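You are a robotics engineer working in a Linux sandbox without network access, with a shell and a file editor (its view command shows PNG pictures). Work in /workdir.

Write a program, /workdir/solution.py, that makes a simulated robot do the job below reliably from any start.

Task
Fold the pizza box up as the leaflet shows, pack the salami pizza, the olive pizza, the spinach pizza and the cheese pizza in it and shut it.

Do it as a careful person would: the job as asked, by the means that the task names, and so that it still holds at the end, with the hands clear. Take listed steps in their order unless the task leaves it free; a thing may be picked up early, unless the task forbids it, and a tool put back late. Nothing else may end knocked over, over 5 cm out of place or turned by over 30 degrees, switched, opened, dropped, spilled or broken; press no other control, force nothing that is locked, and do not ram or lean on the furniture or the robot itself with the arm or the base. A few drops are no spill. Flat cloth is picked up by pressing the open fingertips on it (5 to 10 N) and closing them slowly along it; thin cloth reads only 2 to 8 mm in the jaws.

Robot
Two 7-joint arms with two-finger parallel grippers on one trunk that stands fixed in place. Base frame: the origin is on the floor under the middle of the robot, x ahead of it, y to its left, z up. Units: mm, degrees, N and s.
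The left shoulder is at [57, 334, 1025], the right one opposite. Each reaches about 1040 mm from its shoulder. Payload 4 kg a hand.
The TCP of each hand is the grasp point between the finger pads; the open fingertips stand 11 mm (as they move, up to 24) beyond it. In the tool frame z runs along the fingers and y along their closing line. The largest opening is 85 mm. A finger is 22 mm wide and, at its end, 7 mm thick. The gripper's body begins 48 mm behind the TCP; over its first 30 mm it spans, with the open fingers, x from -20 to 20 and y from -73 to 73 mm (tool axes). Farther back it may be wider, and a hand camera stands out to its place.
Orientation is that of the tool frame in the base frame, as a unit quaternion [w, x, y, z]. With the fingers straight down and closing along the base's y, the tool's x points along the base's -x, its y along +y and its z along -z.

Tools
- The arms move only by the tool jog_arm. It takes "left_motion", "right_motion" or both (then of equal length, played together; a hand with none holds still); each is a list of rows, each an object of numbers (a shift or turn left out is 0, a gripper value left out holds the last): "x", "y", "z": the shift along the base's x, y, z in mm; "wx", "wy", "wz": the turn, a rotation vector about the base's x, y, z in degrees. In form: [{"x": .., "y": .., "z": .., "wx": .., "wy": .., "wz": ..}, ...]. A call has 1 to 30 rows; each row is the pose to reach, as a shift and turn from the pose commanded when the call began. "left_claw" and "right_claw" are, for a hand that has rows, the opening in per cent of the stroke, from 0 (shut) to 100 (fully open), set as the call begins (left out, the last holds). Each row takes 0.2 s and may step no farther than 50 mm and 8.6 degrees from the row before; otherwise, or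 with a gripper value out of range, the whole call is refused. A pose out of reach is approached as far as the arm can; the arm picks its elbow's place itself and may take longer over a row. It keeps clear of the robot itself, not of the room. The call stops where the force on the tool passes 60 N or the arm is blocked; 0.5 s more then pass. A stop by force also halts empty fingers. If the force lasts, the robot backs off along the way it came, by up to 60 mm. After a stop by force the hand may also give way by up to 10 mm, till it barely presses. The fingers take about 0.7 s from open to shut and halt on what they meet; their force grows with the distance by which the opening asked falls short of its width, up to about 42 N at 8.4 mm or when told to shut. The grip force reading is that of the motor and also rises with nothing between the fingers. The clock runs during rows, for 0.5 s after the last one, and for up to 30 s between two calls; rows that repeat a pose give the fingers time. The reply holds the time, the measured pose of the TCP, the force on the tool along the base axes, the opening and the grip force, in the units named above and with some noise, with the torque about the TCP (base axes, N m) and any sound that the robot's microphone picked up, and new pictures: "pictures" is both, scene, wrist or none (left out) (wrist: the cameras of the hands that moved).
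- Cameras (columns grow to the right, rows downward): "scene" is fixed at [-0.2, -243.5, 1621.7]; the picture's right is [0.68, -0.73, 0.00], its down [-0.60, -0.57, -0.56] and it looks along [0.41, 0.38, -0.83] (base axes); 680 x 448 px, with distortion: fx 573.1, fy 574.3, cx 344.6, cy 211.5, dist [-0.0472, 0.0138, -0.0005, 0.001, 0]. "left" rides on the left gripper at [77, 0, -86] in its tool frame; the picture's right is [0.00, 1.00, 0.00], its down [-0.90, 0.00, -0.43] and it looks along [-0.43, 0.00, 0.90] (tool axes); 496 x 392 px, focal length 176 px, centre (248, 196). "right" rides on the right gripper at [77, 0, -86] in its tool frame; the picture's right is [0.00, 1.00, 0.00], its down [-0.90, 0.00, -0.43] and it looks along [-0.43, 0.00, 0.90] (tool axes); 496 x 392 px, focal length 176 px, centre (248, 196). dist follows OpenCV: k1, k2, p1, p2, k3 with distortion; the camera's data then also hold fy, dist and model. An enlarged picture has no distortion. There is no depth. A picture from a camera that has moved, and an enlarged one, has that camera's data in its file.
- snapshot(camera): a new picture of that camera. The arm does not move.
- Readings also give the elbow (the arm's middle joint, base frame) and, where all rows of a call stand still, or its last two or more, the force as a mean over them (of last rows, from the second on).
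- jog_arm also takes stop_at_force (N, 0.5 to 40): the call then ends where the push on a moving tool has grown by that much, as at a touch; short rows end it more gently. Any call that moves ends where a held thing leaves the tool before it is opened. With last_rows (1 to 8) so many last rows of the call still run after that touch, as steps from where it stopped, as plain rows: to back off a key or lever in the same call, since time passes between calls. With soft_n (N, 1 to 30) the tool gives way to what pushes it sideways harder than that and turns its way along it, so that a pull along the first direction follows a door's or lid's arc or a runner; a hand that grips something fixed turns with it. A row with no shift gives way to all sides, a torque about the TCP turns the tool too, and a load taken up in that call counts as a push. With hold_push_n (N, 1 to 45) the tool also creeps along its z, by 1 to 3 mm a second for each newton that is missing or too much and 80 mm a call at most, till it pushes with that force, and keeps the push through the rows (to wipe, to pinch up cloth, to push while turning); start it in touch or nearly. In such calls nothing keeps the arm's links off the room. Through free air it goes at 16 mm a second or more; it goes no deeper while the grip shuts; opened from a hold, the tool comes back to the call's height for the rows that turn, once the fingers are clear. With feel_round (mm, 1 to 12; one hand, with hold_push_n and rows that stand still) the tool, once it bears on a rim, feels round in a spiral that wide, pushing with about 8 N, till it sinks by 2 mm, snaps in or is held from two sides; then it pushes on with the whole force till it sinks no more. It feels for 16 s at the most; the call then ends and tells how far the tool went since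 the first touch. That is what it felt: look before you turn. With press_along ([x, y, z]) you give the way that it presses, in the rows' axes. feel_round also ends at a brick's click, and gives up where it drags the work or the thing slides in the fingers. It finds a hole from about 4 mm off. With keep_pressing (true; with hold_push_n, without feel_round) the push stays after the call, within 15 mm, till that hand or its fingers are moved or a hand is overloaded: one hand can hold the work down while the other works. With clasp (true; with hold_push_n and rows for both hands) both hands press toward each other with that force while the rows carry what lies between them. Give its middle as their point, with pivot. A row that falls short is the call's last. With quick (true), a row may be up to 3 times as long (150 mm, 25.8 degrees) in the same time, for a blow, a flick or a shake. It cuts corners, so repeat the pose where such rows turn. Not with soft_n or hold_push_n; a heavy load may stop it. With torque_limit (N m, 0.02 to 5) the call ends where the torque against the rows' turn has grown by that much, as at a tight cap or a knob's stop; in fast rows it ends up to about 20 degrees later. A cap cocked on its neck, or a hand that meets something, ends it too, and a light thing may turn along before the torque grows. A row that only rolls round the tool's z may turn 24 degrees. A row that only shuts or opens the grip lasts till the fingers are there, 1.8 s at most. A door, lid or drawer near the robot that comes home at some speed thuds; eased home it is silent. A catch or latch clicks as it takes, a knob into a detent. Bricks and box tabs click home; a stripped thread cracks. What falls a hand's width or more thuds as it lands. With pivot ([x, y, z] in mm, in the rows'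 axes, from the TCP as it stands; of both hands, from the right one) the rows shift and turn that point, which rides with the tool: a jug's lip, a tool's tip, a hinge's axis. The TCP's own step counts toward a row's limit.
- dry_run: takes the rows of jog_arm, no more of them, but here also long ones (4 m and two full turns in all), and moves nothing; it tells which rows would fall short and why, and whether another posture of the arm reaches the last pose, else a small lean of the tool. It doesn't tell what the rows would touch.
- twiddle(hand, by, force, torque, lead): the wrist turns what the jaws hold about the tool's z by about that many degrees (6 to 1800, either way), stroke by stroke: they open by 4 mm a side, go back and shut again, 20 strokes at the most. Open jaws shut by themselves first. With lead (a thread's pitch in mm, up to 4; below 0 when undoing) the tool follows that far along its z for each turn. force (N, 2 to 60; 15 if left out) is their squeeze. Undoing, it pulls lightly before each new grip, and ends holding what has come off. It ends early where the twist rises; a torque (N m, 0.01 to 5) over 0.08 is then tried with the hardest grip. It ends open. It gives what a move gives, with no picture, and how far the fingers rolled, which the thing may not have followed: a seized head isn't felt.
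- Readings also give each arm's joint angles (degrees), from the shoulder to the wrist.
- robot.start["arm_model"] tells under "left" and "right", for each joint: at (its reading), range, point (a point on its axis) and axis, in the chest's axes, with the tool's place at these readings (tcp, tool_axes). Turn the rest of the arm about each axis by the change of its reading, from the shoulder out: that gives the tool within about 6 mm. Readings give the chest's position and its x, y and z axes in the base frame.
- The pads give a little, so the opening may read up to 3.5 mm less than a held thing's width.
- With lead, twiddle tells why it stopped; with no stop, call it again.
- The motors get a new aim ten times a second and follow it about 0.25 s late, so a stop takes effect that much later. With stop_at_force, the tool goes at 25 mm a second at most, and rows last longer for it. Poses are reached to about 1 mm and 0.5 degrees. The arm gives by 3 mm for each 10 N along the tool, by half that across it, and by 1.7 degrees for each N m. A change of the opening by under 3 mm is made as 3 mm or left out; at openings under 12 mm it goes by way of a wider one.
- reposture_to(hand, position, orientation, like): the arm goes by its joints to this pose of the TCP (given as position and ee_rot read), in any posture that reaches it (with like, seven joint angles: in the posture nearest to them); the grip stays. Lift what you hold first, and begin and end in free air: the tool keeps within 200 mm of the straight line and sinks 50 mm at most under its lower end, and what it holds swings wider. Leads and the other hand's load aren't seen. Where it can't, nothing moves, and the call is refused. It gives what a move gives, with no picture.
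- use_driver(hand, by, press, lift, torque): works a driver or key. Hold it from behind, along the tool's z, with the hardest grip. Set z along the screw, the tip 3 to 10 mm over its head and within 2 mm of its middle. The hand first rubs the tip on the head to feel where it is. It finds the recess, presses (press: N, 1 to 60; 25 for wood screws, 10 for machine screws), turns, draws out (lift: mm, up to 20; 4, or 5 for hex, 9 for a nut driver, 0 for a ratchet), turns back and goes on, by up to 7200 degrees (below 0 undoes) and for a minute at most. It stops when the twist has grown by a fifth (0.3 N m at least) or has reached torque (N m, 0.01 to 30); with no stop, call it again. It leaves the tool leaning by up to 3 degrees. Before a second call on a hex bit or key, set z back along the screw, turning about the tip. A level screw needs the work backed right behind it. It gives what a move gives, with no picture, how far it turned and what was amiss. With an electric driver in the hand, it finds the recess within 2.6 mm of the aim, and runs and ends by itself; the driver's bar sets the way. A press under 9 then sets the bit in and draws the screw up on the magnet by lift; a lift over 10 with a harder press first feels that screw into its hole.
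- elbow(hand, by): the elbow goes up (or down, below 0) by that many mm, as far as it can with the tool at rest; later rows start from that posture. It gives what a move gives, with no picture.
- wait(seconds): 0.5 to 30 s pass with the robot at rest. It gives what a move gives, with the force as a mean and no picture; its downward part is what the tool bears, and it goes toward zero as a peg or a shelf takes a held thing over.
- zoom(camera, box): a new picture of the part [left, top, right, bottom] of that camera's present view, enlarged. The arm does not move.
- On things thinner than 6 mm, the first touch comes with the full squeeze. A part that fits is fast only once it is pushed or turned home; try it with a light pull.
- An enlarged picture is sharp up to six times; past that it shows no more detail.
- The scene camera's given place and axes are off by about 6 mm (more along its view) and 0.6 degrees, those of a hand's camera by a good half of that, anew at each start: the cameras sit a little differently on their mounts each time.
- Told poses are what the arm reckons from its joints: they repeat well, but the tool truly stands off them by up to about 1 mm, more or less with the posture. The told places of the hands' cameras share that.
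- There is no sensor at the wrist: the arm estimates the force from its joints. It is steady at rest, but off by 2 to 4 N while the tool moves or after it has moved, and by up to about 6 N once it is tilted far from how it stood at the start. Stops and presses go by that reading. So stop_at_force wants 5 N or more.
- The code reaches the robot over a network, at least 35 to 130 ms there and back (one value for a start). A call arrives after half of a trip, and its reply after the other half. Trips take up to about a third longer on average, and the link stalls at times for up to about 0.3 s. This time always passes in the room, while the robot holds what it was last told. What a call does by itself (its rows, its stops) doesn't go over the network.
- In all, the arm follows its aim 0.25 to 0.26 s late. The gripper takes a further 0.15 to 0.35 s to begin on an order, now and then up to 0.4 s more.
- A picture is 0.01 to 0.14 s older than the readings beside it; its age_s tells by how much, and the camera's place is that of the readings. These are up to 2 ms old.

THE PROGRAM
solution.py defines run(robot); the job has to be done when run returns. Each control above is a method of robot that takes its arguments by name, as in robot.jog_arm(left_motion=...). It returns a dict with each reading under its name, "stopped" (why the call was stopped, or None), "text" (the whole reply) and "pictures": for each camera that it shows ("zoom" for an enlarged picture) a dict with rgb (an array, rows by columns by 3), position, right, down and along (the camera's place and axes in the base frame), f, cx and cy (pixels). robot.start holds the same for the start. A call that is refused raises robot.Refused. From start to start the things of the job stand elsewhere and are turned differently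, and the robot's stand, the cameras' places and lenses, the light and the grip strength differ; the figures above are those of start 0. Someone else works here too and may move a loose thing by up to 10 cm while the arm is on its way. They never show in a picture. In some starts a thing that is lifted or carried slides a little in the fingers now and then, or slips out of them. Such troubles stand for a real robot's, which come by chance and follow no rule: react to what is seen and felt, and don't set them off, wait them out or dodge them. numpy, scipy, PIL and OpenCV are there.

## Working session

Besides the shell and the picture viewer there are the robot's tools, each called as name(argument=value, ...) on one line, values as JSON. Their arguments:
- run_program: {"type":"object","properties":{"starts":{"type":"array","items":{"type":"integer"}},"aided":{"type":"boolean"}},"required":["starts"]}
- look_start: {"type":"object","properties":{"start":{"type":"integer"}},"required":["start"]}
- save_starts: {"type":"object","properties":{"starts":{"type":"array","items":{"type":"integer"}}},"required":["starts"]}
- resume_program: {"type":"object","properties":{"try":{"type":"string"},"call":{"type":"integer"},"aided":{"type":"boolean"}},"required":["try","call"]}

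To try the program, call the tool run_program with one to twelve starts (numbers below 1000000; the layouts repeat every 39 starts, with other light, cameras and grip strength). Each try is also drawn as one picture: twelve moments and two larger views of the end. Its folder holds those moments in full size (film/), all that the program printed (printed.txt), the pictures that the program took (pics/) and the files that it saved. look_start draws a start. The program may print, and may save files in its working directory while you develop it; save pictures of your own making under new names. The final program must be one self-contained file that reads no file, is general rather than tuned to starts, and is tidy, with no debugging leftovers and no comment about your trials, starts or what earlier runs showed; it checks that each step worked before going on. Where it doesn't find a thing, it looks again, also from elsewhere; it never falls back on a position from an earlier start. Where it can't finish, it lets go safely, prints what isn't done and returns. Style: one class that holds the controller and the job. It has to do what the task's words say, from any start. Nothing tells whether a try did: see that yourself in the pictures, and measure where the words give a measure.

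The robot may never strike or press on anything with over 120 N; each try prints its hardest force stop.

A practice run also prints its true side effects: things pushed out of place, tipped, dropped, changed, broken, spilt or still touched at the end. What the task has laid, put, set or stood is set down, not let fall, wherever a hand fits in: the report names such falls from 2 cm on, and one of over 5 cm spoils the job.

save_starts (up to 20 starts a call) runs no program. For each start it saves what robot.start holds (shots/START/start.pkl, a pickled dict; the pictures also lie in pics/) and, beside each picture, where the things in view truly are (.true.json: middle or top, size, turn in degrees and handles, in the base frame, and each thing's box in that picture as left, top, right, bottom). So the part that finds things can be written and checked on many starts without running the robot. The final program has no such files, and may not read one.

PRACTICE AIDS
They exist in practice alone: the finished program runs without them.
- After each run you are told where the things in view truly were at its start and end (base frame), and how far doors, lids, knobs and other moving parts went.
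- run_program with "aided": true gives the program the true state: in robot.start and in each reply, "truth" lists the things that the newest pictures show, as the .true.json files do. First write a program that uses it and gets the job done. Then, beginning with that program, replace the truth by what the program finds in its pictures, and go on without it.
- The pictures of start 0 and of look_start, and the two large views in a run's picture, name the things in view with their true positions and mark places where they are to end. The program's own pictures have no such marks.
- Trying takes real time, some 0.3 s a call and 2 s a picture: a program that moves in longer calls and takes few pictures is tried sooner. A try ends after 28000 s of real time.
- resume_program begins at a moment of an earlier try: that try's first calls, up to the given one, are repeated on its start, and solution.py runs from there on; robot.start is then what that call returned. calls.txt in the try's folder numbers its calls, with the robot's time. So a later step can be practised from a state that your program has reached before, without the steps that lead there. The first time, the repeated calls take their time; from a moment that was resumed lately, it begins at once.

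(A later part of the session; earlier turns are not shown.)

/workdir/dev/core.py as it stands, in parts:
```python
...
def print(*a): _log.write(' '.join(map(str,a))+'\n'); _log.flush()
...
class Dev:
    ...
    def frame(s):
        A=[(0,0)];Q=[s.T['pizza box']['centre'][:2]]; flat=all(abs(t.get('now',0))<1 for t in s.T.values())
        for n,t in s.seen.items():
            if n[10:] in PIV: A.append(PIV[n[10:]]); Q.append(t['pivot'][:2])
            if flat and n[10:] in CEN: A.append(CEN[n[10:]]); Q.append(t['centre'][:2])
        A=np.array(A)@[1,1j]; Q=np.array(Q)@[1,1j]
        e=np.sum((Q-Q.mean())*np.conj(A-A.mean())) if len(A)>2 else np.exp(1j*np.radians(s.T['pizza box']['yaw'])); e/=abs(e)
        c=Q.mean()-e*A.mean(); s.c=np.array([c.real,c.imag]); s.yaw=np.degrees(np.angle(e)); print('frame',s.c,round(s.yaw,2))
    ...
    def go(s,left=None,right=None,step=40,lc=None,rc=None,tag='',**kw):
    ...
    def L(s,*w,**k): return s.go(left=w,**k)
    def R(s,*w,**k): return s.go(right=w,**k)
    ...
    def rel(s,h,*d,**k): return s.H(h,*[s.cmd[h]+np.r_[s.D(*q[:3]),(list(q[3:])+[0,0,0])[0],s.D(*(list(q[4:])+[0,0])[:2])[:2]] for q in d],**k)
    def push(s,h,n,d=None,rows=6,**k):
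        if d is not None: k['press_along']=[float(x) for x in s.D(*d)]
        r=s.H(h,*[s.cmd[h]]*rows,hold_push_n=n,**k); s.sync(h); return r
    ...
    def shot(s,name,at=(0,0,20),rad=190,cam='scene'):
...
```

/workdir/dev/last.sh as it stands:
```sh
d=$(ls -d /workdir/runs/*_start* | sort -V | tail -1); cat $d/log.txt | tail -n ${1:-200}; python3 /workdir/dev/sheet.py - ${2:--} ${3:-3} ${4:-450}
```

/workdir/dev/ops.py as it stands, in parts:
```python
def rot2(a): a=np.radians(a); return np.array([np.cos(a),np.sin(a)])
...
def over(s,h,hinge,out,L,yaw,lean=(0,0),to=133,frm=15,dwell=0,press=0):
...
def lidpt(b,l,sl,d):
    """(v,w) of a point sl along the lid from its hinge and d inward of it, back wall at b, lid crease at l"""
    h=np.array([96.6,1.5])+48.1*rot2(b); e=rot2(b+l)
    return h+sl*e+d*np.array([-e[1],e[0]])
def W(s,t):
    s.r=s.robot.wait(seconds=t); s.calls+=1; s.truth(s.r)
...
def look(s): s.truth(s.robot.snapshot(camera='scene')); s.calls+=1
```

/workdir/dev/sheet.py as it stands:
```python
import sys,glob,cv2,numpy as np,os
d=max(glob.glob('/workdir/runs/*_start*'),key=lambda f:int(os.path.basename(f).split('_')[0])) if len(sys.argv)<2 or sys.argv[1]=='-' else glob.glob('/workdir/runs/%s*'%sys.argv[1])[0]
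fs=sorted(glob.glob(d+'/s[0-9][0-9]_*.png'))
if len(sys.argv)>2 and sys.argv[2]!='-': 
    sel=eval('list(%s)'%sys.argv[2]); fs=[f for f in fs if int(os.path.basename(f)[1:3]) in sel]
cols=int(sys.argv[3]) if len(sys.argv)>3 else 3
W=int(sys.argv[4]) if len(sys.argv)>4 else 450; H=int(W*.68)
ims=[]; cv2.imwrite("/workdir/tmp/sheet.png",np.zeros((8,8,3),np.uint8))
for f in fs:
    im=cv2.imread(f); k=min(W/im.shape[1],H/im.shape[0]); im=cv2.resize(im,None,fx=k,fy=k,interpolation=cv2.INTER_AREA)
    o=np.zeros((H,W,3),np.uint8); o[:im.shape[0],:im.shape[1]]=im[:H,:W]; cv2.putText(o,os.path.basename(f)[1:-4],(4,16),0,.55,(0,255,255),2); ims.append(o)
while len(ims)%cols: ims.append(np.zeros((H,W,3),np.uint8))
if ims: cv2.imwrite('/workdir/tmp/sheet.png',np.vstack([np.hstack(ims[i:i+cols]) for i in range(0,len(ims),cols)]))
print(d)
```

View /workdir/tmp/sheet.png

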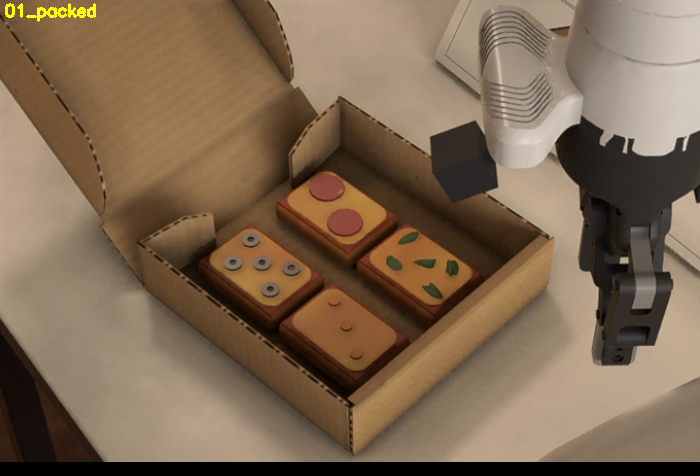

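```bash
cd /workdir
cat >> dev/ops.py <<'E'
def shut(s):
    B=s.B; G=30
    def RP(v,w,lean=30):   # foremost corner of closed tip
        c,n=rot2(lean); return B(0,v-11*c,w-11*n,-270,0,lean)
    def LP(v,w):           # inner corner of front finger
        c,n=rot2(G); o=np.array([v,w])+42.5*np.array([c,-n])+13*np.array([-n,-c]); return B(0,*o,180,0,-G)
    def on(b,l,r):
        a=b+l; p=lidpt(b,l,r,-1.5)
        if a<180-G: p=p+7*np.array([1,-1])*rot2(G)
        return LP(*p)
    s.go(left=[B(0,380,240,180,0,-G),on(30,0,172)],right=[B(0,-150,120,-270,0,30),RP(-110,30)],lc=100,rc=0)
    s.R(RP(-99.5,28),step=10)
    s.L(*[on(*q) for q in ((40,0,170),(55,0,165),(70,3,150),(85,8,120),(90,15,95),(90,25,80),(90,40,72),(90,50,70))],step=20,tag='swing'); look(s)
    F=lambda phi:LP(25.5,49.6+1.5/np.cos(np.radians(phi))+71.1*np.tan(np.radians(phi)))
    s.L(F(30),F(18),F(18),step=10,tag='low'); s.shot('low',at=(0,0,60),rad=220)
    s.R(RP(-120,40),RP(-120,80),step=20)
    s.R(RP(-95,80),RP(-76,78),RP(-76,78),step=6,tag='tuck'); s.shot('tuck',at=(0,0,60),rad=220)
    s.go(left=[F(p) for p in (16,14,12,10,9,9)],right=[RP(-76,w) for w in (73,69,66,64,64,64)],tag='down'); s.shot('down',at=(0,0,60),rad=220)
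    s.R(RP(-100,66),RP(-105,100),RP(-50,105),RP(-50,95),step=15,tag='round'); look(s)
    s.push('right',10,(0,0,-1),rows=12,tag='press'); look(s)
    s.rel('left',(0,10,0),(0,30,100)); s.shot('press',at=(0,0,60),rad=220)
    s.rel('right',(0,0,10),(0,0,100),step=10); s.shot('end',at=(0,0,60),rad=220)
    W(s,20); s.shot('end',at=(0,0,60),rad=220)
E
cat > dev/e1.py <<'E'
def run(robot):
    s=Dev(robot,(270,-45)); s.frame(); B=s.B
    shut(s)
E
cat dev/core.py dev/ops.py dev/e1.py > solution.py
```

```text
(no output)
```

resume_program(try="035_start18", call=185, aided=true)

```text
start 18: the program ran to its end; ended at 481 s after 23 calls; force stops 1, the hardest at 60 N; side effects: none; picture: runs/036_start18/film.png
truly, at the start (base frame, mm): pizza box middle [409.0, 117.0, 741.0], turned 10.0 degrees; salami pizza middle [366.0, -270.0, 760.0], turned -94.0 degrees; pizza box inside top [408.0, 119.0, 743.0], turned 10.0 degrees; olive pizza middle [367.0, -186.0, 760.0], turned -92.0 degrees; spinach pizza middle [480.0, -272.0, 760.0], turned -90.0 degrees; cheese pizza middle [481.0, -188.0, 760.0], turned -88.0 degrees; pizza box front wall middle [430.0, -2.0, 741.0], turned to -0.0 degrees (shut 90.0, open 0.0); pizza box wall top middle [435.0, -29.0, 741.0], turned to -0.0 degrees (shut 90.0, open 0.0); pizza box right front ear middle [544.0, 17.0, 741.0], turned to -0.0 degrees (shut 90.0, open 0.0); serving board middle [423.0, -229.0, 745.0], turned -91.0 degrees; pizza box right side middle [523.0, 138.0, 741.0], turned to 0.0 degrees (shut 90.0, open 0.0); pizza box inner wall middle [440.0, -55.0, 741.0], turned to 0.0 degrees (shut 90.0, open 0.0); green shaker lid middle [670.0, -200.0, 820.0], turned -90.0 degrees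; pizza box left front ear middle [317.0, -24.0, 741.0], turned to -0.0 degrees (shut 90.0, open 0.0); pizza box left side middle [295.0, 96.0, 741.0], turned to 0.0 degrees (shut 90.0, open 0.0); leaflet middle [717.0, 64.0, 873.0], turned -86.0 degrees
truly, at the end (base frame, mm): pizza box wall top middle [445.0, 33.0, 789.0], turned to 92.5 degrees (shut 90.0, open 0.0); pizza box back wall middle [408.0, 221.0, 766.0], turned to 87.6 degrees (shut 90.0, open 0.0); pizza box lid middle [426.0, 132.0, 786.0], turned to 94.5 degrees (shut 90.0, open 0.0); pizza box inner wall middle [444.0, 37.0, 766.0], turned to 86.6 degrees (shut 90.0, open 0.0); pizza box front wall middle [446.0, 30.0, 766.0], turned to 89.4 degrees (shut 90.0, open 0.0); pizza box lid flap middle [443.0, 41.0, 763.0], turned to 85.2 degrees (shut 90.0, open 0.0); pizza box left lid wing middle [345.0, 113.0, 768.0], turned to 102.3 degrees (shut 90.0, open 0.0); pizza box right lid wing middle [511.0, 146.0, 767.0], turned to 90.6 degrees (shut 90.0, open 0.0); pizza box left side middle [337.0, 107.0, 766.0], turned to 89.6 degrees (shut 90.0, open 0.0); pizza box right side middle [517.0, 142.0, 766.0], turned to 89.6 degrees (shut 90.0, open 0.0); leaflet middle [717.0, 64.0, 873.0], turned -86.0 degrees; serving board middle [423.0, -229.0, 745.0], turned -91.0 degrees; green shaker lid middle [670.0, -200.0, 820.0], turned -90.0 degrees; oregano shaker middle [670.0, -200.0, 776.0], turned -90.0 degrees
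truly, parts that move: pizza box front wall turns from 90 (shut) to 0 (open) degrees: -0 at the start, -0 to 89.4 on the way, 89.4 at the end; pizza box wall top turns from 90 (shut) to 0 (open) degrees: -0 at the start, -0 to 92.5 on the way, 92.5 at the end; pizza box right front ear turns from 90 (shut) to 0 (open) degrees: -0 at the start, -0 to -0 on the way, -0 at the end; pizza box right side turns from 90 (shut) to 0 (open) degrees: 0 at the start, 0 to 89.8 on the way, 89.6 at the end; pizza box inner wall turns from 90 (shut) to 0 (open) degrees: 0 at the start, 0 to 86.6 on the way, 86.6 at the end; pizza box left front ear turns from 90 (shut) to 0 (open) degrees: -0 at the start, -0 to 89.6 on the way, 89.6 at the end; pizza box left side turns from 90 (shut) to 0 (open) degrees: 0 at the start, 0 to 89.7 on the way, 89.6 at the end; pizza box lid flap turns from 90 (shut) to 0 (open) degrees: 49.1 at the start, 21 to 129.7 on the way, 85.2 at the end
```

```bash
cd /workdir && sh dev/last.sh 200 - 3 520 | cut -c1-200; cat runs/036*/printed.txt | tail
```

```text
      T: box [427.0, 125.0, 741.0] yaw 11.0 tilt 0 Lside=89.5 lid_flap=65.9 Lback_ear=98.1 Rside=89.6 Rback_ear=97.2 back_wall=39.5 lid=-0.4 Llid_wing=102.6 Rlid_wing=90.6
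frame [426.9 124.6] 11.12
#1 434s  L [ -0.2 324.5  75.1 180.2  -0.1 -29.9] F[ 1.7 -0.1 -1. ] o85.2 g0 R [  -4.4 -135.9  119.  -248.5    0.1   26.7] F[ 1.8  5.  -4.2] o0.0 g36 stops so far: 1, the hardest at 60 N
#2 436s  L [ -0.2 324.5  75.  180.   -0.1 -29.9] F[ 1.2 -0.3 -0.9] o85.2 g0 R [   0.1 -120.    25.2 -269.9    0.2   29.9] F[ 2.8  4.2 -1.4] o0.0 g36 stops so far: 1, the hardest at 60 N
#3 437s  R [  -0.2 -108.8   23.1 -269.9    0.2   29.9] F[ 2.8  1.8 -2.2] o0.0 g36 stops so far: 1, the hardest at 60 N
      T: back_wall=39.4
#4 442s swing L [ -0.8  80.5  60.3 180.1  -0.1 -30.2] F[1.8 1.  1.4] o85.2 g0 stops so far: 1, the hardest at 60 N
      T: box [427.0, 124.0, 741.0] yaw 11.0 tilt 0 back_wall=90.8 lid=47.7 Llid_wing=102.5 lid_flap=65.8
      T: wall_top=92.5 front_wall=89.4 lid=47.5
#6 444s low L [ -0.6  56.8  42.7 180.1  -0.1 -30. ] F[ 1.9 -1.   1.1] o85.2 g0 stops so far: 1, the hardest at 60 N
      T: box [427.0, 125.0, 741.0] yaw 11.0 tilt 0 lid=69.6
#7 shot 1 low
      T: inner_wall=86.6 lid=69.5 Lfront_ear=89.6
#8 445s  R [   0.4 -129.3   75.5 -269.9    0.2   29.9] F[ 0.7  4.  -4.2] o0.0 g36 stops so far: 1, the hardest at 60 N
      T: lid=69.3
#9 448s tuck R [   0.1  -85.3   72.6 -269.9    0.1   29.8] F[ 1.7  2.  -1.8] o0.0 g35 stops so far: 1, the hardest at 60 N
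      T: lid_flap=109.8 lid=66.4
#10 shot 2 tuck
#11 450s down L [ -0.2  56.1  33.4 180.    0.  -30.6] F[1.4 0.8 6.2] o85.2 g1 R [   0.1  -85.8   58.6 -269.9    0.1   29.8] F[ 2.6  1.1 -3.7] o0.0 g35 stops so far: 1, the hardest at 60 N
      T: lid_flap=117.6 back_wall=88.8 lid=78.2
#12 shot 3 down
#13 452s round R [  -0.   -59.    90.1 -269.9    0.2   29.9] F[ 1.8  5.1 -1.3] o0.0 g36 stops so far: 1, the hardest at 60 N
      T: back_wall=88.4 lid_flap=93.0 lid=80.8
#15 455s press R [   0.2  -59.2   49.3 -269.9    0.3   30.1] F[-1.6  1.3 11.5] o0.0 g35 stops so far: 1, the hardest at 60 N
      T: back_wall=87.5 lid_flap=85.2 lid=94.5 Lback_ear=89.4 Rback_ear=90.1 Llid_wing=102.3 Lside=89.6
#17 457s  L [ -0.9  86.9 130.4 180.    0.  -29.9] F[ 2.   0.  -1.5] o85.2 g0 stops so far: 1, the hardest at 60 N
      T: lid_flap=85.1 lid=94.6
#18 shot 4 press
#19 460s  R [   0.1  -60.   143.1 -269.9    0.1   30. ] F[ 2.4  3.4 -3.8] o0.0 g36 stops so far: 1, the hardest at 60 N
      T: back_wall=87.6 lid=94.5 Lback_ear=89.5 lid_flap=85.2
#20 shot 5 end
#22 shot 6 end
/workdir/runs/036_start18
```

View /workdir/tmp/sheet.png

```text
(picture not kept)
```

```bash
cd /workdir
mkdir -p keep && cp dev/ops.py keep/ops_036.py; cat tmp/lay2.py; python3 tmp/lay2.py | head -50; python3 - <<'E'
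import json,glob,collections
c=collections.Counter()
for i in range(39):
    names=set()
    for f in glob.glob('/workdir/shots/%d/pics/*.true.json'%i):
        t=json.load(open(f)); t=t['things'] if isinstance(t,dict) else t
        names|={x['name'] for x in t}
    c.update(names)
print(c)
E
```

```text
import json,glob,numpy as np
for i in range(39):
    T={}
    for f in glob.glob(f'shots/{i}/pics/*.true.json'):
        for t in json.load(open(f))['things']: T[t['name']]=t
    b=T.get('pizza box')
    if not b: print(i,'none'); continue
    c=np.array(b['centre'][:2]); a=np.radians(b['yaw']); M=np.array([[np.cos(a),-np.sin(a)],[np.sin(a),np.cos(a)]])
    W=lambda u,v:c+M@[u,v]
    dl=lambda u,v:int(np.linalg.norm(W(u,v)-[57,334])); dr=lambda u,v:int(np.linalg.norm(W(u,v)-[57,-334]))
    bo=T.get('serving board'); lf=T.get('leaflet')
    s=''
    if bo: s+=' board %s y%d'%((M.T@(np.array(bo['centre'][:2])-c)).round().astype(int),(bo['yaw']+90-b['yaw']+90)%180-90)
    if lf: s+=' leaf %s y%d'%((M.T@(np.array(lf['centre'][:2])-c)).round().astype(int),(lf['yaw']+90-b['yaw']+90)%180-90)
    print(i,c.astype(int),int(b['yaw']),'L:',dl(-120,0),dl(120,0),dl(-110,240),dl(0,350),'R:',dr(0,0),dr(120,0),dr(0,200),dr(-110,240),s)
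0 [486 268] 2 L: 316 552 354 504 R: 739 817 906 893  board [ -35 -355] y-1
1 [408 169] -10 L: 273 504 298 449 R: 613 672 799 810  board [  98 -308] y1
2 [365 163] -7 L: 245 465 241 392 R: 584 644 770 782  board [  64 -356] y7 leaf [305 105] y7
3 [417 216] 18 L: 290 480 196 331 R: 657 754 798 766  board [ -32 -357] y-24
4 [443 247] 16 L: 296 504 242 382 R: 697 792 841 810  board [-104 -315] y-25 leaf [312 -70] y-18
5 [383 157] 8 L: 283 472 189 325 R: 589 675 750 736  board [  66 -309] y-9 leaf [339 110] y-2
6 [379 279] 17 L: 225 437 204 355 R: 692 781 846 823  board [ -68 -321] y-15 leaf [352  -5] y-19
7 [351 155] 4 L: 255 447 175 318 R: 570 646 743 739  board [  10 -346] y3
8 [515 131] -1 L: 393 613 354 486 R: 652 740 809 789  board [  19 -340] y7
9 [477 306] -10 L: 301 540 420 575 R: 765 820 952 962  leaf [311  54] y14
10 [392  83] -4 L: 324 523 242 372 R: 534 611 708 706 
11 [315 246] 0 L: 163 388 212 367 R: 634 692 821 833  board [  70 -338] y8 leaf [341  27] y5
12 [373 186] 14 L: 266 448 162 300 R: 608 698 762 741  board [ -23 -292] y-12 leaf [359  89] y-7
13 [414 259] 9 L: 256 478 255 405 R: 692 774 855 839  board [  19 -354] y-7 leaf [299 -35] y-11
14 [352 228] 10 L: 217 421 182 334 R: 634 714 802 792  board [  -3 -322] y-10 leaf [320  89] y-5
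15 [489 220] 23 L: 359 546 245 361 R: 702 809 818 769  board [-136 -269] y-26 leaf [322  16] y-22
16 [557 262] 5 L: 389 622 401 544 R: 777 866 930 904  leaf [245  15] y1
17 [331 160] -11 L: 217 438 227 380 R: 564 612 757 779  board [  73 -295] y12 leaf [289 146] y16
18 [409 117] 10 L: 333 509 201 317 R: 572 666 721 698  board [ -46 -343] y-11 leaf [ 294 -106] y-6
19 [414 167] -16 L: 276 512 331 484 R: 615 664 806 825  leaf [273 209] y20
20 [486 272] 3 L: 316 551 351 501 R: 742 822 907 894  board [ -14 -307] y-9
21 [425 187] 20 L: 317 492 187 307 R: 637 739 769 732  board [ -35 -325] y-25 leaf [326 -29] y-17
22 [476 266] 14 L: 317 536 289 430 R: 731 826 876 845  board [ -71 -293] y-23 leaf [295 -61] y-15
23 [367 168] 11 L: 269 451 163 301 R: 590 677 749 733  board [ -23 -318] y-11 leaf [306  61] y-10
24 [384 272] -5 L: 213 452 302 458 R: 688 744 875 887  board [  94 -303] y6 leaf [293  75] y6
25 [366 293] 6 L: 197 429 255 410 R: 699 769 874 871  board [  34 -357] y-6 leaf [350  47] y-11
26 [373 162] 2 L: 263 467 207 351 R: 588 663 761 758  board [ -13 -315] y3 leaf [324  10] y-4
27 [327 168] -4 L: 217 426 194 346 R: 570 628 756 769  board [  85 -288] y-5 leaf [327  78] y2
28 [409  92] 8 L: 348 521 210 320 R: 552 646 703 681  leaf [289  92] y-5
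29 [461 225] -8 L: 299 537 358 511 R: 689 753 871 875 
30 [510  59] 5 L: 438 630 325 428 R: 599 700 735 701  leaf [292  52] y1
31 [532 136] 18 L: 430 610 296 390 R: 668 777 778 727  board [ -94 -319] y-15
32 [394 238] -3 L: 234 468 282 436 R: 663 727 846 851  board [ 101 -335] y1
33 [453 164] -7 L: 317 547 326 473 R: 636 706 813 813  board [ 136 -342] y2
34 [360 190] -3 L: 229 448 229 381 R: 605 668 788 796  board [  13 -328] y12 leaf [292  80] y2
35 [373 263] -18 L: 204 443 343 498 R: 675 706 873 905  board [ 149 -263] y11
36 [567 264] 2 L: 397 633 425 571 R: 785 871 943 921 
37 [403 212] 11 L: 270 474 213 356 R: 646 733 803 784  board [  10 -322] y-5 leaf [309 116] y-10
38 [419  89] 0 L: 344 540 252 376 R: 556 641 720 709  board [  15 -283] y4 leaf [327  97] y-3
Counter({'salami pizza': 39, 'pizza box inside': 39, 'olive pizza': 39, 'spinach pizza': 39, 'pizza box': 39, 'cheese pizza': 39, 'pizza box right side': 38, 'pizza box back wall': 36, 'pizza box right back ear': 33, 'serving board': 31, 'pizza box front wall': 31, 'pizza box right front ear': 28, 'green shaker lid': 27, 'leaflet': 26, 'pizza box wall top': 25, 'oregano shaker': 23, 'pizza box left side': 21, 'pizza box inner wall': 20, 'pizza box right lid wing': 14, 'pizza box left back ear': 13, 'pizza box left front ear': 11, 'pizza box lid': 11, 'pizza box lid flap': 1, 'pizza box left lid wing': 1})
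```

```bash
cd /workdir && python3 - <<'E'
import cv2,numpy as np,glob,pickle
ims=[cv2.resize(cv2.imread(glob.glob('shots/%d/pics/*scene.png'%i)[0]),(272,179),interpolation=cv2.INTER_AREA) for i in range(39)]
for i,m in enumerate(ims): cv2.putText(m,str(i),(3,14),0,.5,(0,255,255),2)
ims+=[ims[0]*0]*3
cv2.imwrite('tmp/m0.png',np.vstack([np.hstack(ims[i:i+6]) for i in range(0,42,6)]))
for i in (0,5,16,30,36):
    s=pickle.load(open('shots/%d/start.pkl'%i,'rb'))
    print(i,[k for k in s if k not in('pictures',)][:30] if i==0 else '',s['left_position'],s['right_position'],s['chest position'],np.round(s['pictures']['scene']['position']),{k:v for k,v in s['pictures']['scene'].items() if k in('f','cx','cy','dist','fy')},{k:v for k,v in s['pictures']['left'].items() if k not in ('rgb',)} if i==0 else '')
print(s['arm_model']['left'])
E
```

```text
0 ['stopped', 'text', 'time_s', 'left_position', 'left_ee_rot', 'left_wrist_force', 'left_ft_torque', 'left_opening', 'left_grip_force', 'left_joint angles', 'left_elbow', 'right_position', 'right_ee_rot', 'right_wrist_force', 'right_ft_torque', 'right_opening', 'right_grip_force', 'right_joint angles', 'right_elbow', 'chest position', 'chest axes', 'arm_model'] [466.7, 278.9, 1017.9] [534.4, -231.6, 980.1] [-0.0, -0.0, 1024.7] [  -0. -244. 1622.] {'f': 573.1, 'cx': 344.6, 'cy': 211.5, 'fy': 574.3, 'dist': array([-0.0472,  0.0138, -0.0005,  0.001 ,  0.    ])} {'position': array([ 389.7,  278.4, 1103.8]), 'right': array([-7.0e-04,  1.0e+00, -1.4e-03]), 'down': array([0.9021, 0.0011, 0.4315]), 'along': array([ 0.4315, -0.001 , -0.9021]), 'f': 176.0, 'cx': 248.0, 'cy': 196.0, 'age_s': 0.097}
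5  [505.0, 200.8, 1056.8] [554.4, -292.4, 983.9] [0.1, -0.1, 1024.8] [ -41. -368. 1545.] {'f': 597.4, 'cx': 344.6, 'cy': 211.5, 'fy': 598.6, 'dist': array([-0.0472,  0.0138, -0.0005,  0.001 ,  0.    ])} 
16  [545.0, 310.5, 997.1] [431.6, -159.4, 1071.7] [-0.1, -0.1, 1025.0] [ -18.  974. 1140.] {'f': 597.4, 'cx': 344.6, 'cy': 211.5, 'fy': 598.6, 'dist': array([-0.0472,  0.0138, -0.0005,  0.001 ,  0.    ])} 
30  [537.2, 82.6, 976.1] [459.8, -290.1, 1054.1] [-0.1, 0.0, 1024.8] [  41.  700. 1339.] {'f': 540.4, 'cx': 344.6, 'cy': 211.5, 'fy': 541.5, 'dist': array([-0.0472,  0.0138, -0.0005,  0.001 ,  0.    ])} 
36  [530.4, 268.3, 975.1] [454.9, -67.6, 1058.4] [-0.1, 0.2, 1024.7] [ 178.  909. 1416.] {'f': 505.7, 'cx': 344.6, 'cy': 211.5, 'fy': 506.7, 'dist': array([-0.0472,  0.0138, -0.0005,  0.001 ,  0.    ])} 
{'at': [-26.89, 38.94, -60.8, 84.95, 34.41, 76.32, 143.34], 'range': [[-175.0, 175.0], [-126.0, 126.0], [-175.0, 175.0], [2.0, 145.0], [-175.0, 175.0], [-117.0, 117.0], [-175.0, 175.0]], 'point': [[60.0, 330.0, -128.4], [57.6, 334.8, 0.0], [172.6, 400.3, 163.6], [288.1, 455.4, 330.7], [448.2, 329.8, 284.9], [530.7, 268.3, 259.7], [530.6, 268.3, 92.3]], 'axis': [[0.0, 0.0, -1.0], [-0.4522, 0.8919, 0.0], [0.5606, 0.2843, 0.7778], [0.3848, 0.7422, -0.5487], [0.7798, -0.5795, -0.237], [0.5966, 0.8026, 0.0005], [-0.0001, 0.0007, -1.0]], 'slides': [False, False, False, False, False, False, False], 'tcp': [530.5, 268.4, -49.8], 'tool_axes': [[-1.0, -0.0005, 0.0001], [-0.0005, 1.0, 0.0007], [-0.0001, 0.0007, -1.0]]}
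```

View /workdir/tmp/m0.png

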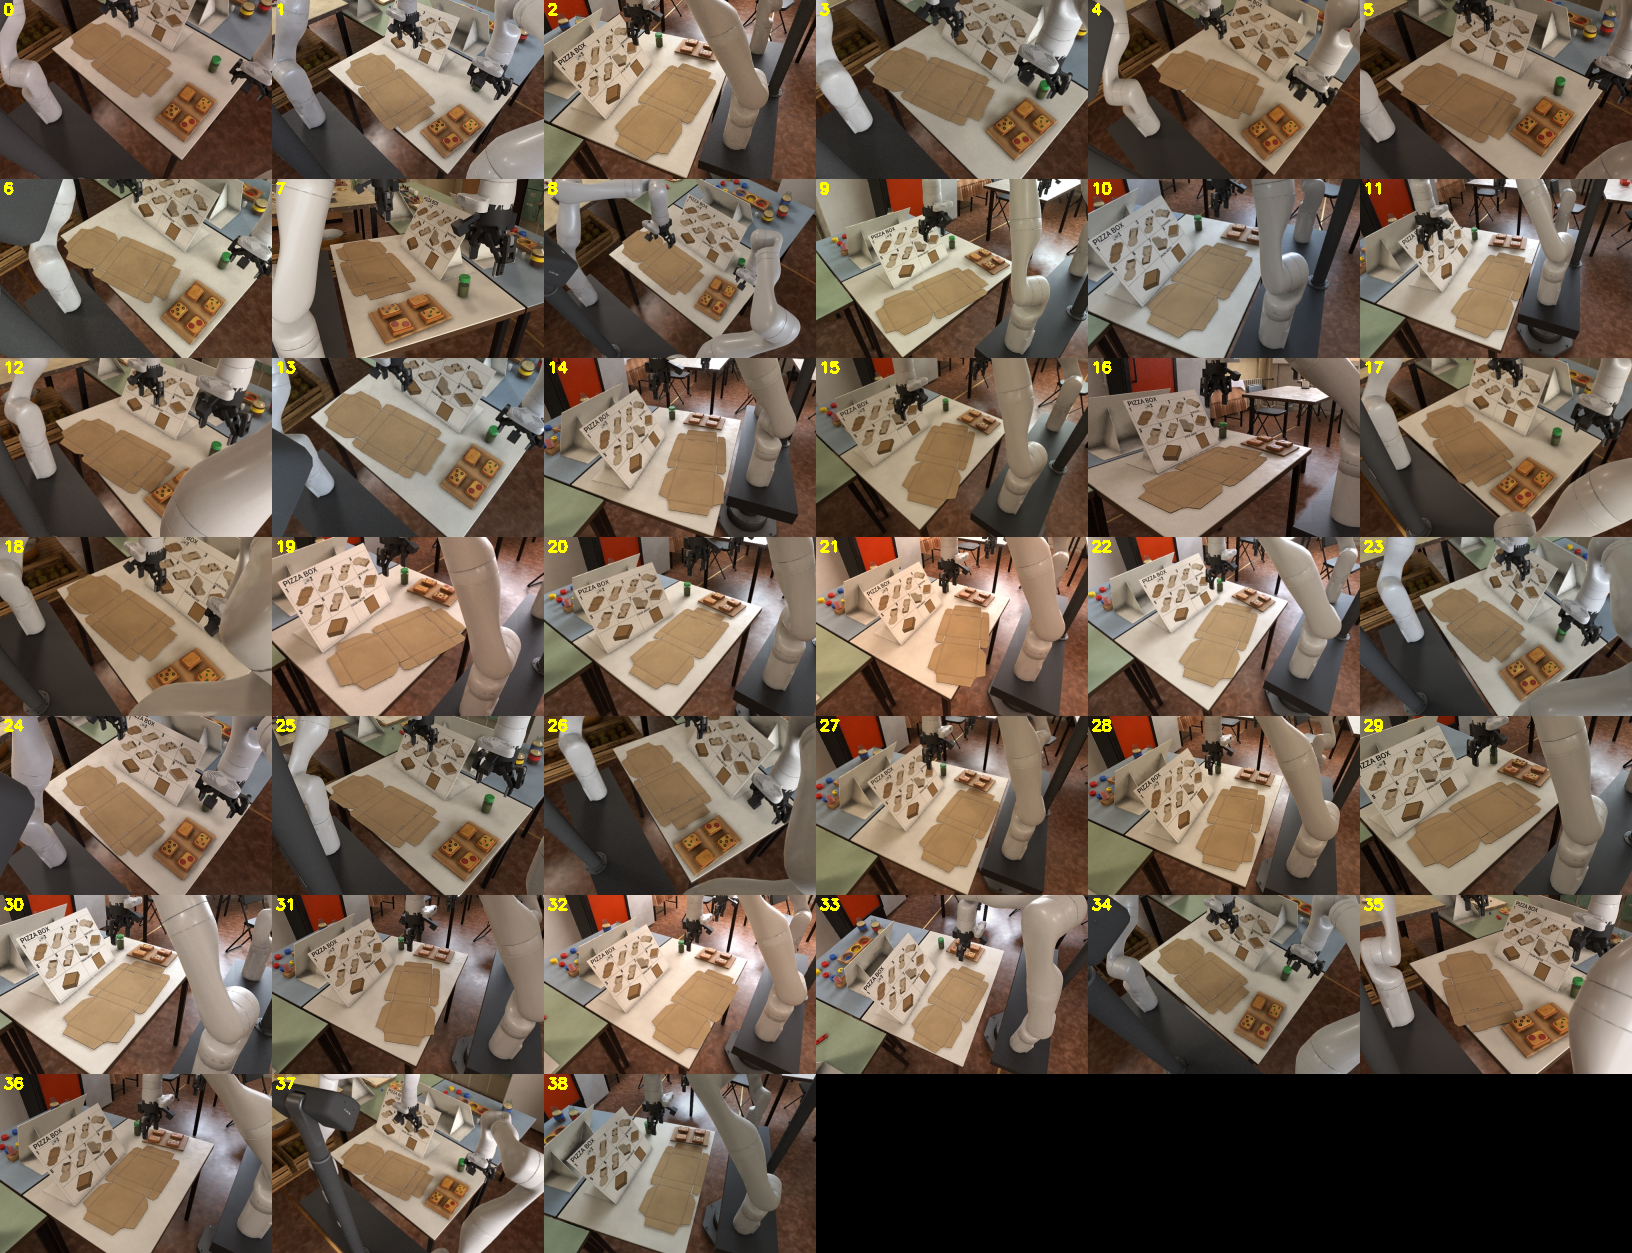

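```bash
cd /workdir && cat > tmp/top.py <<'E'
import cv2,numpy as np,pickle,json,glob,sys
def proj(p,X):
    d=X-p['position']; z=d@p['along']; x=d@p['right']/z; y=d@p['down']/z
    if 'dist' in p:
        k1,k2,p1,p2,k3=p['dist']; r=np.minimum(x*x+y*y,1.5); g=1+k1*r+k2*r*r
        x,y=x*g+2*p1*x*y+p2*(r+2*x*x),y*g+p1*(r+2*y*y)+2*p2*x*y
    return np.where(z>10,x*p['f']+p['cx'],-1).astype('f4'),np.where(z>10,y*p.get('fy',p['f'])+p['cy'],-1).astype('f4')
def top(p,res=4,z=740,x0=100,x1=1000,y0=-500,y1=800):
    xs,ys=np.meshgrid(np.arange(x1,x0,-res),np.arange(y1,y0,-res),indexing='ij')
    X=np.dstack([xs,ys,xs*0+z]).astype(float); u,v=proj(p,X)
    return cv2.remap(p['rgb'][:,:,::-1].copy(),u-.5,v-.5,cv2.INTER_LINEAR)
if __name__=='__main__':
    ims=[]
    for i in range(39):
        s=pickle.load(open('shots/%d/start.pkl'%i,'rb')); m=top(s['pictures'][sys.argv[1]]); cv2.putText(m,str(i),(3,14),0,.5,(0,255,255),2); ims.append(m)
    ims+=[ims[0]*0]
    cv2.imwrite('tmp/m0.png',np.vstack([np.hstack(ims[i:i+5]) for i in range(0,40,5)]))
E
python3 tmp/top.py left
```

```text
(no output)
```

View /workdir/tmp/m0.png

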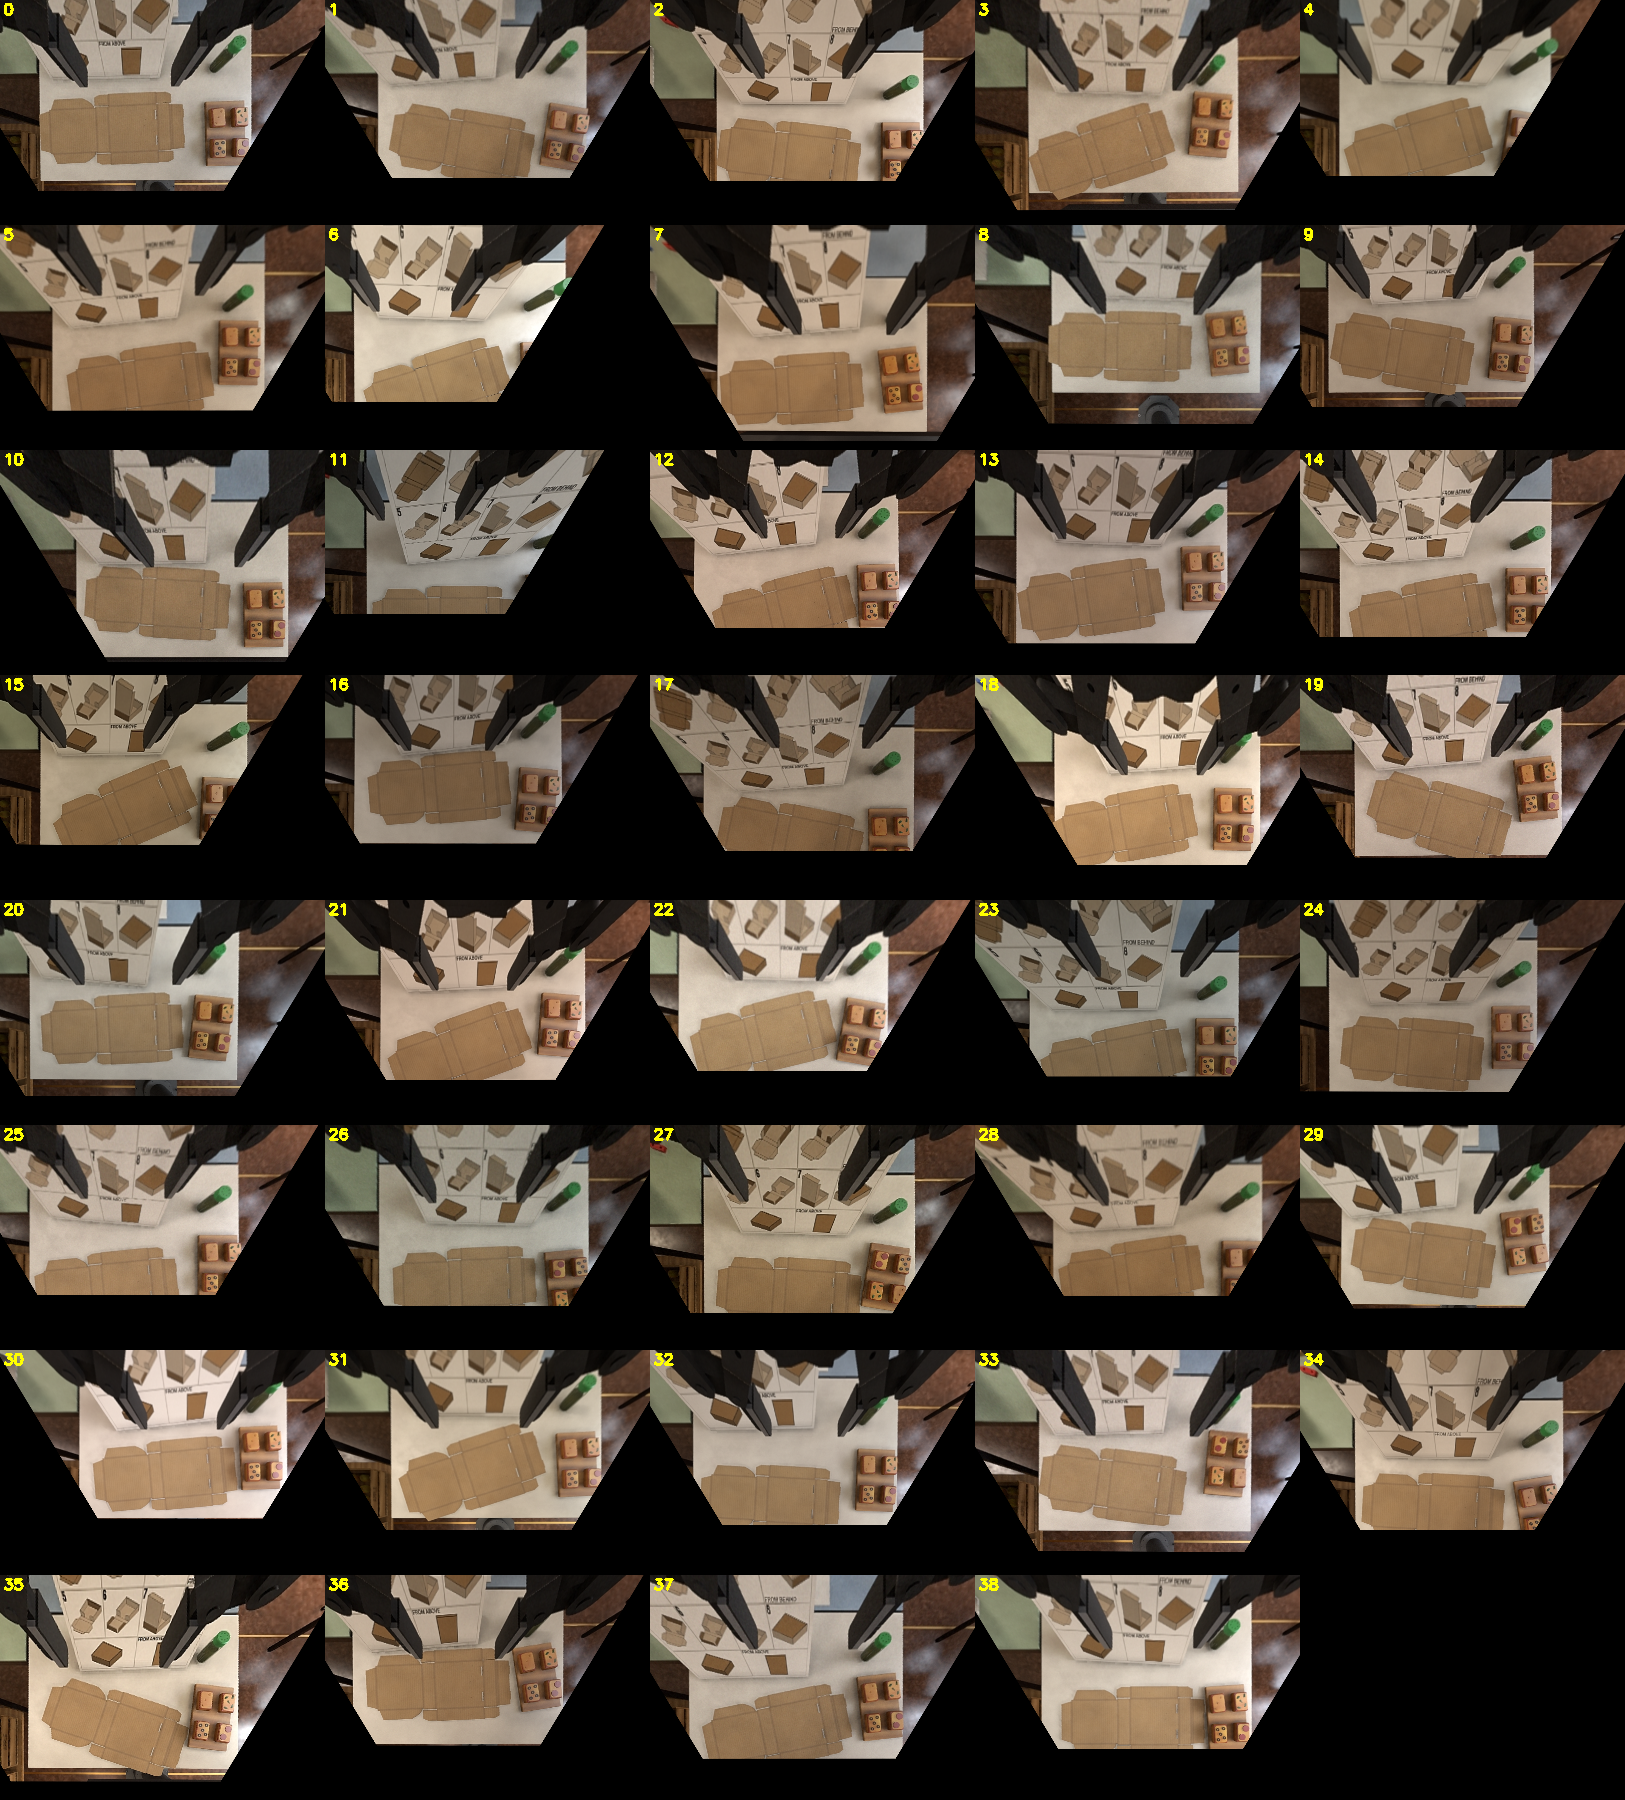

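```bash
cd /workdir
cat tmp/geo.py | head -40; ls runs/00[1-4]*/pics | head -40; python3 - <<'E'
import json,glob
for i in (0,9,18):
  T={}
  for f in glob.glob('/workdir/shots/%d/pics/*.true.json'%i):
    for t in json.load(open(f))['things']: T[t['name']]=t
  for n in ('salami pizza','serving board','leaflet','pizza box lid','pizza box'):
    if n in T: print({k:v for k,v in T[n].items() if k!='box'})
E
```

```text
import json,numpy as np,collections,glob
acc=collections.defaultdict(list)
for s in range(39):
    T={}
    for c in ['scene','left','right']:
        for t in json.load(open(f'shots/{s}/pics/000_{c}.true.json'))['things']: T[t['name']]=t
    b=T['pizza box']; c=np.array(b['centre']); a=np.radians(b['yaw'])
    R=np.array([[np.cos(a),np.sin(a),0],[-np.sin(a),np.cos(a),0],[0,0,1]])
    for n,t in T.items():
        if 'pivot' in t: acc[n].append(np.r_[R@(np.array(t['centre'])-c),R@(np.array(t['pivot'])-c),R@np.array(t['axis'])])
for n,v in acc.items(): print(n,len(v),np.round(np.mean(v,0),1))
import pickle,cv2
P=pickle.load(open('runs/005_start2/P.pkl','rb'))
sc=2.6; v,u=np.meshgrid(np.arange(-215,385,1/sc),np.arange(-155,155,1/sc))
a=np.radians(-7.2); X=np.stack([365+u*np.cos(a)-v*np.sin(a),163+u*np.sin(a)+v*np.cos(a),u*0+743],-1)
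out=np.zeros(u.shape+(3,),np.uint8)
for k,p in P.items():
    if not k.startswith('t_'): continue
    d=X-p['position']; z=d@p['along']; x=(d@p['right']/z*p['f']+p['cx']).astype('f4'); y=(d@p['down']/z*p['f']+p['cy']).astype('f4')
    im=cv2.remap(p['rgb'],x,y,cv2.INTER_CUBIC); m=(x>1)&(x<494)&(y>1)&(y<390); out[m]=im[m]
out=np.ascontiguousarray(out[:,:,::-1])
for t in range(-200,385,50):
    x=int((t+215)*sc); cv2.line(out,(x,0),(x,12),(255,0,0),1); cv2.putText(out,str(t),(x+2,22),0,.4,(255,0,0))
for t in range(-150,155,50):
    x=int((t+155)*sc); cv2.line(out,(0,x),(12,x),(255,0,0),1); cv2.putText(out,str(t),(14,x+4),0,.4,(255,0,0))
cv2.imwrite('tmp/b.png',out)
runs/003_start2/pics:
000_left.json
000_left.png
000_right.json
000_right.png
000_scene.json
000_scene.png

runs/004_start2/pics:
000_left.json
000_left.png
000_right.json
000_right.png
000_scene.json
000_scene.png
001_scene.json
001_scene.png
002_zoom.json
002_zoom.png
003_zoom.json
003_zoom.png
004_zoom.json
004_zoom.png
005_zoom.json
005_zoom.png
006_zoom.json
006_zoom.png
007_zoom.json
007_zoom.png
008_zoom.json
008_zoom.png
009_zoom.json
009_zoom.png
{'name': 'salami pizza', 'centre': [407.0, -132.0, 760.0], 'size': [51.0, 71.0, 19.0], 'yaw': -92.0, 'tilt': 0, 'foot_top_z': [750.0, 769.0]}
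{'name': 'serving board', 'centre': [463.0, -88.0, 745.0], 'size': [150.0, 250.0, 10.0], 'yaw': -89.0, 'tilt': 0, 'foot_top_z': [740.0, 750.0]}
{'name': 'pizza box', 'centre': [486.0, 268.0, 741.0], 'size': [183.0, 193.0, 3.0], 'yaw': 2.0, 'tilt': 0, 'foot_top_z': [740.0, 743.0]}
{'name': 'salami pizza', 'centre': [442.0, -78.0, 760.0], 'size': [51.0, 71.0, 19.0], 'yaw': -99.0, 'tilt': 0, 'foot_top_z': [750.0, 769.0]}
{'name': 'leaflet', 'centre': [793.0, 305.0, 873.0], 'size': [420.0, 193.0, 265.0], 'yaw': -86.0, 'tilt': 0, 'foot_top_z': [740.0, 1005.0]}
{'name': 'pizza box lid', 'centre': [517.0, 539.0, 741.0], 'moves': 'turns', 'axis': [0.99, -0.17, 0.0], 'pivot': [502.0, 448.0, 741.0], 'now': 0.0, 'shut_open': [90.0, 0.0]}
{'name': 'pizza box', 'centre': [477.0, 306.0, 741.0], 'size': [183.0, 193.0, 3.0], 'yaw': -10.0, 'tilt': 0, 'foot_top_z': [740.0, 743.0]}
{'name': 'salami pizza', 'centre': [366.0, -270.0, 760.0], 'size': [51.0, 71.0, 19.0], 'yaw': -94.0, 'tilt': 0, 'foot_top_z': [750.0, 769.0]}
{'name': 'serving board', 'centre': [423.0, -229.0, 745.0], 'size': [150.0, 250.0, 10.0], 'yaw': -91.0, 'tilt': 0, 'foot_top_z': [740.0, 750.0]}
{'name': 'leaflet', 'centre': [717.0, 64.0, 873.0], 'size': [420.0, 193.0, 265.0], 'yaw': -86.0, 'tilt': 0, 'foot_top_z': [740.0, 1005.0]}
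{'name': 'pizza box', 'centre': [409.0, 117.0, 741.0], 'size': [183.0, 193.0, 3.0], 'yaw': 10.0, 'tilt': 0, 'foot_top_z': [740.0, 743.0]}
```

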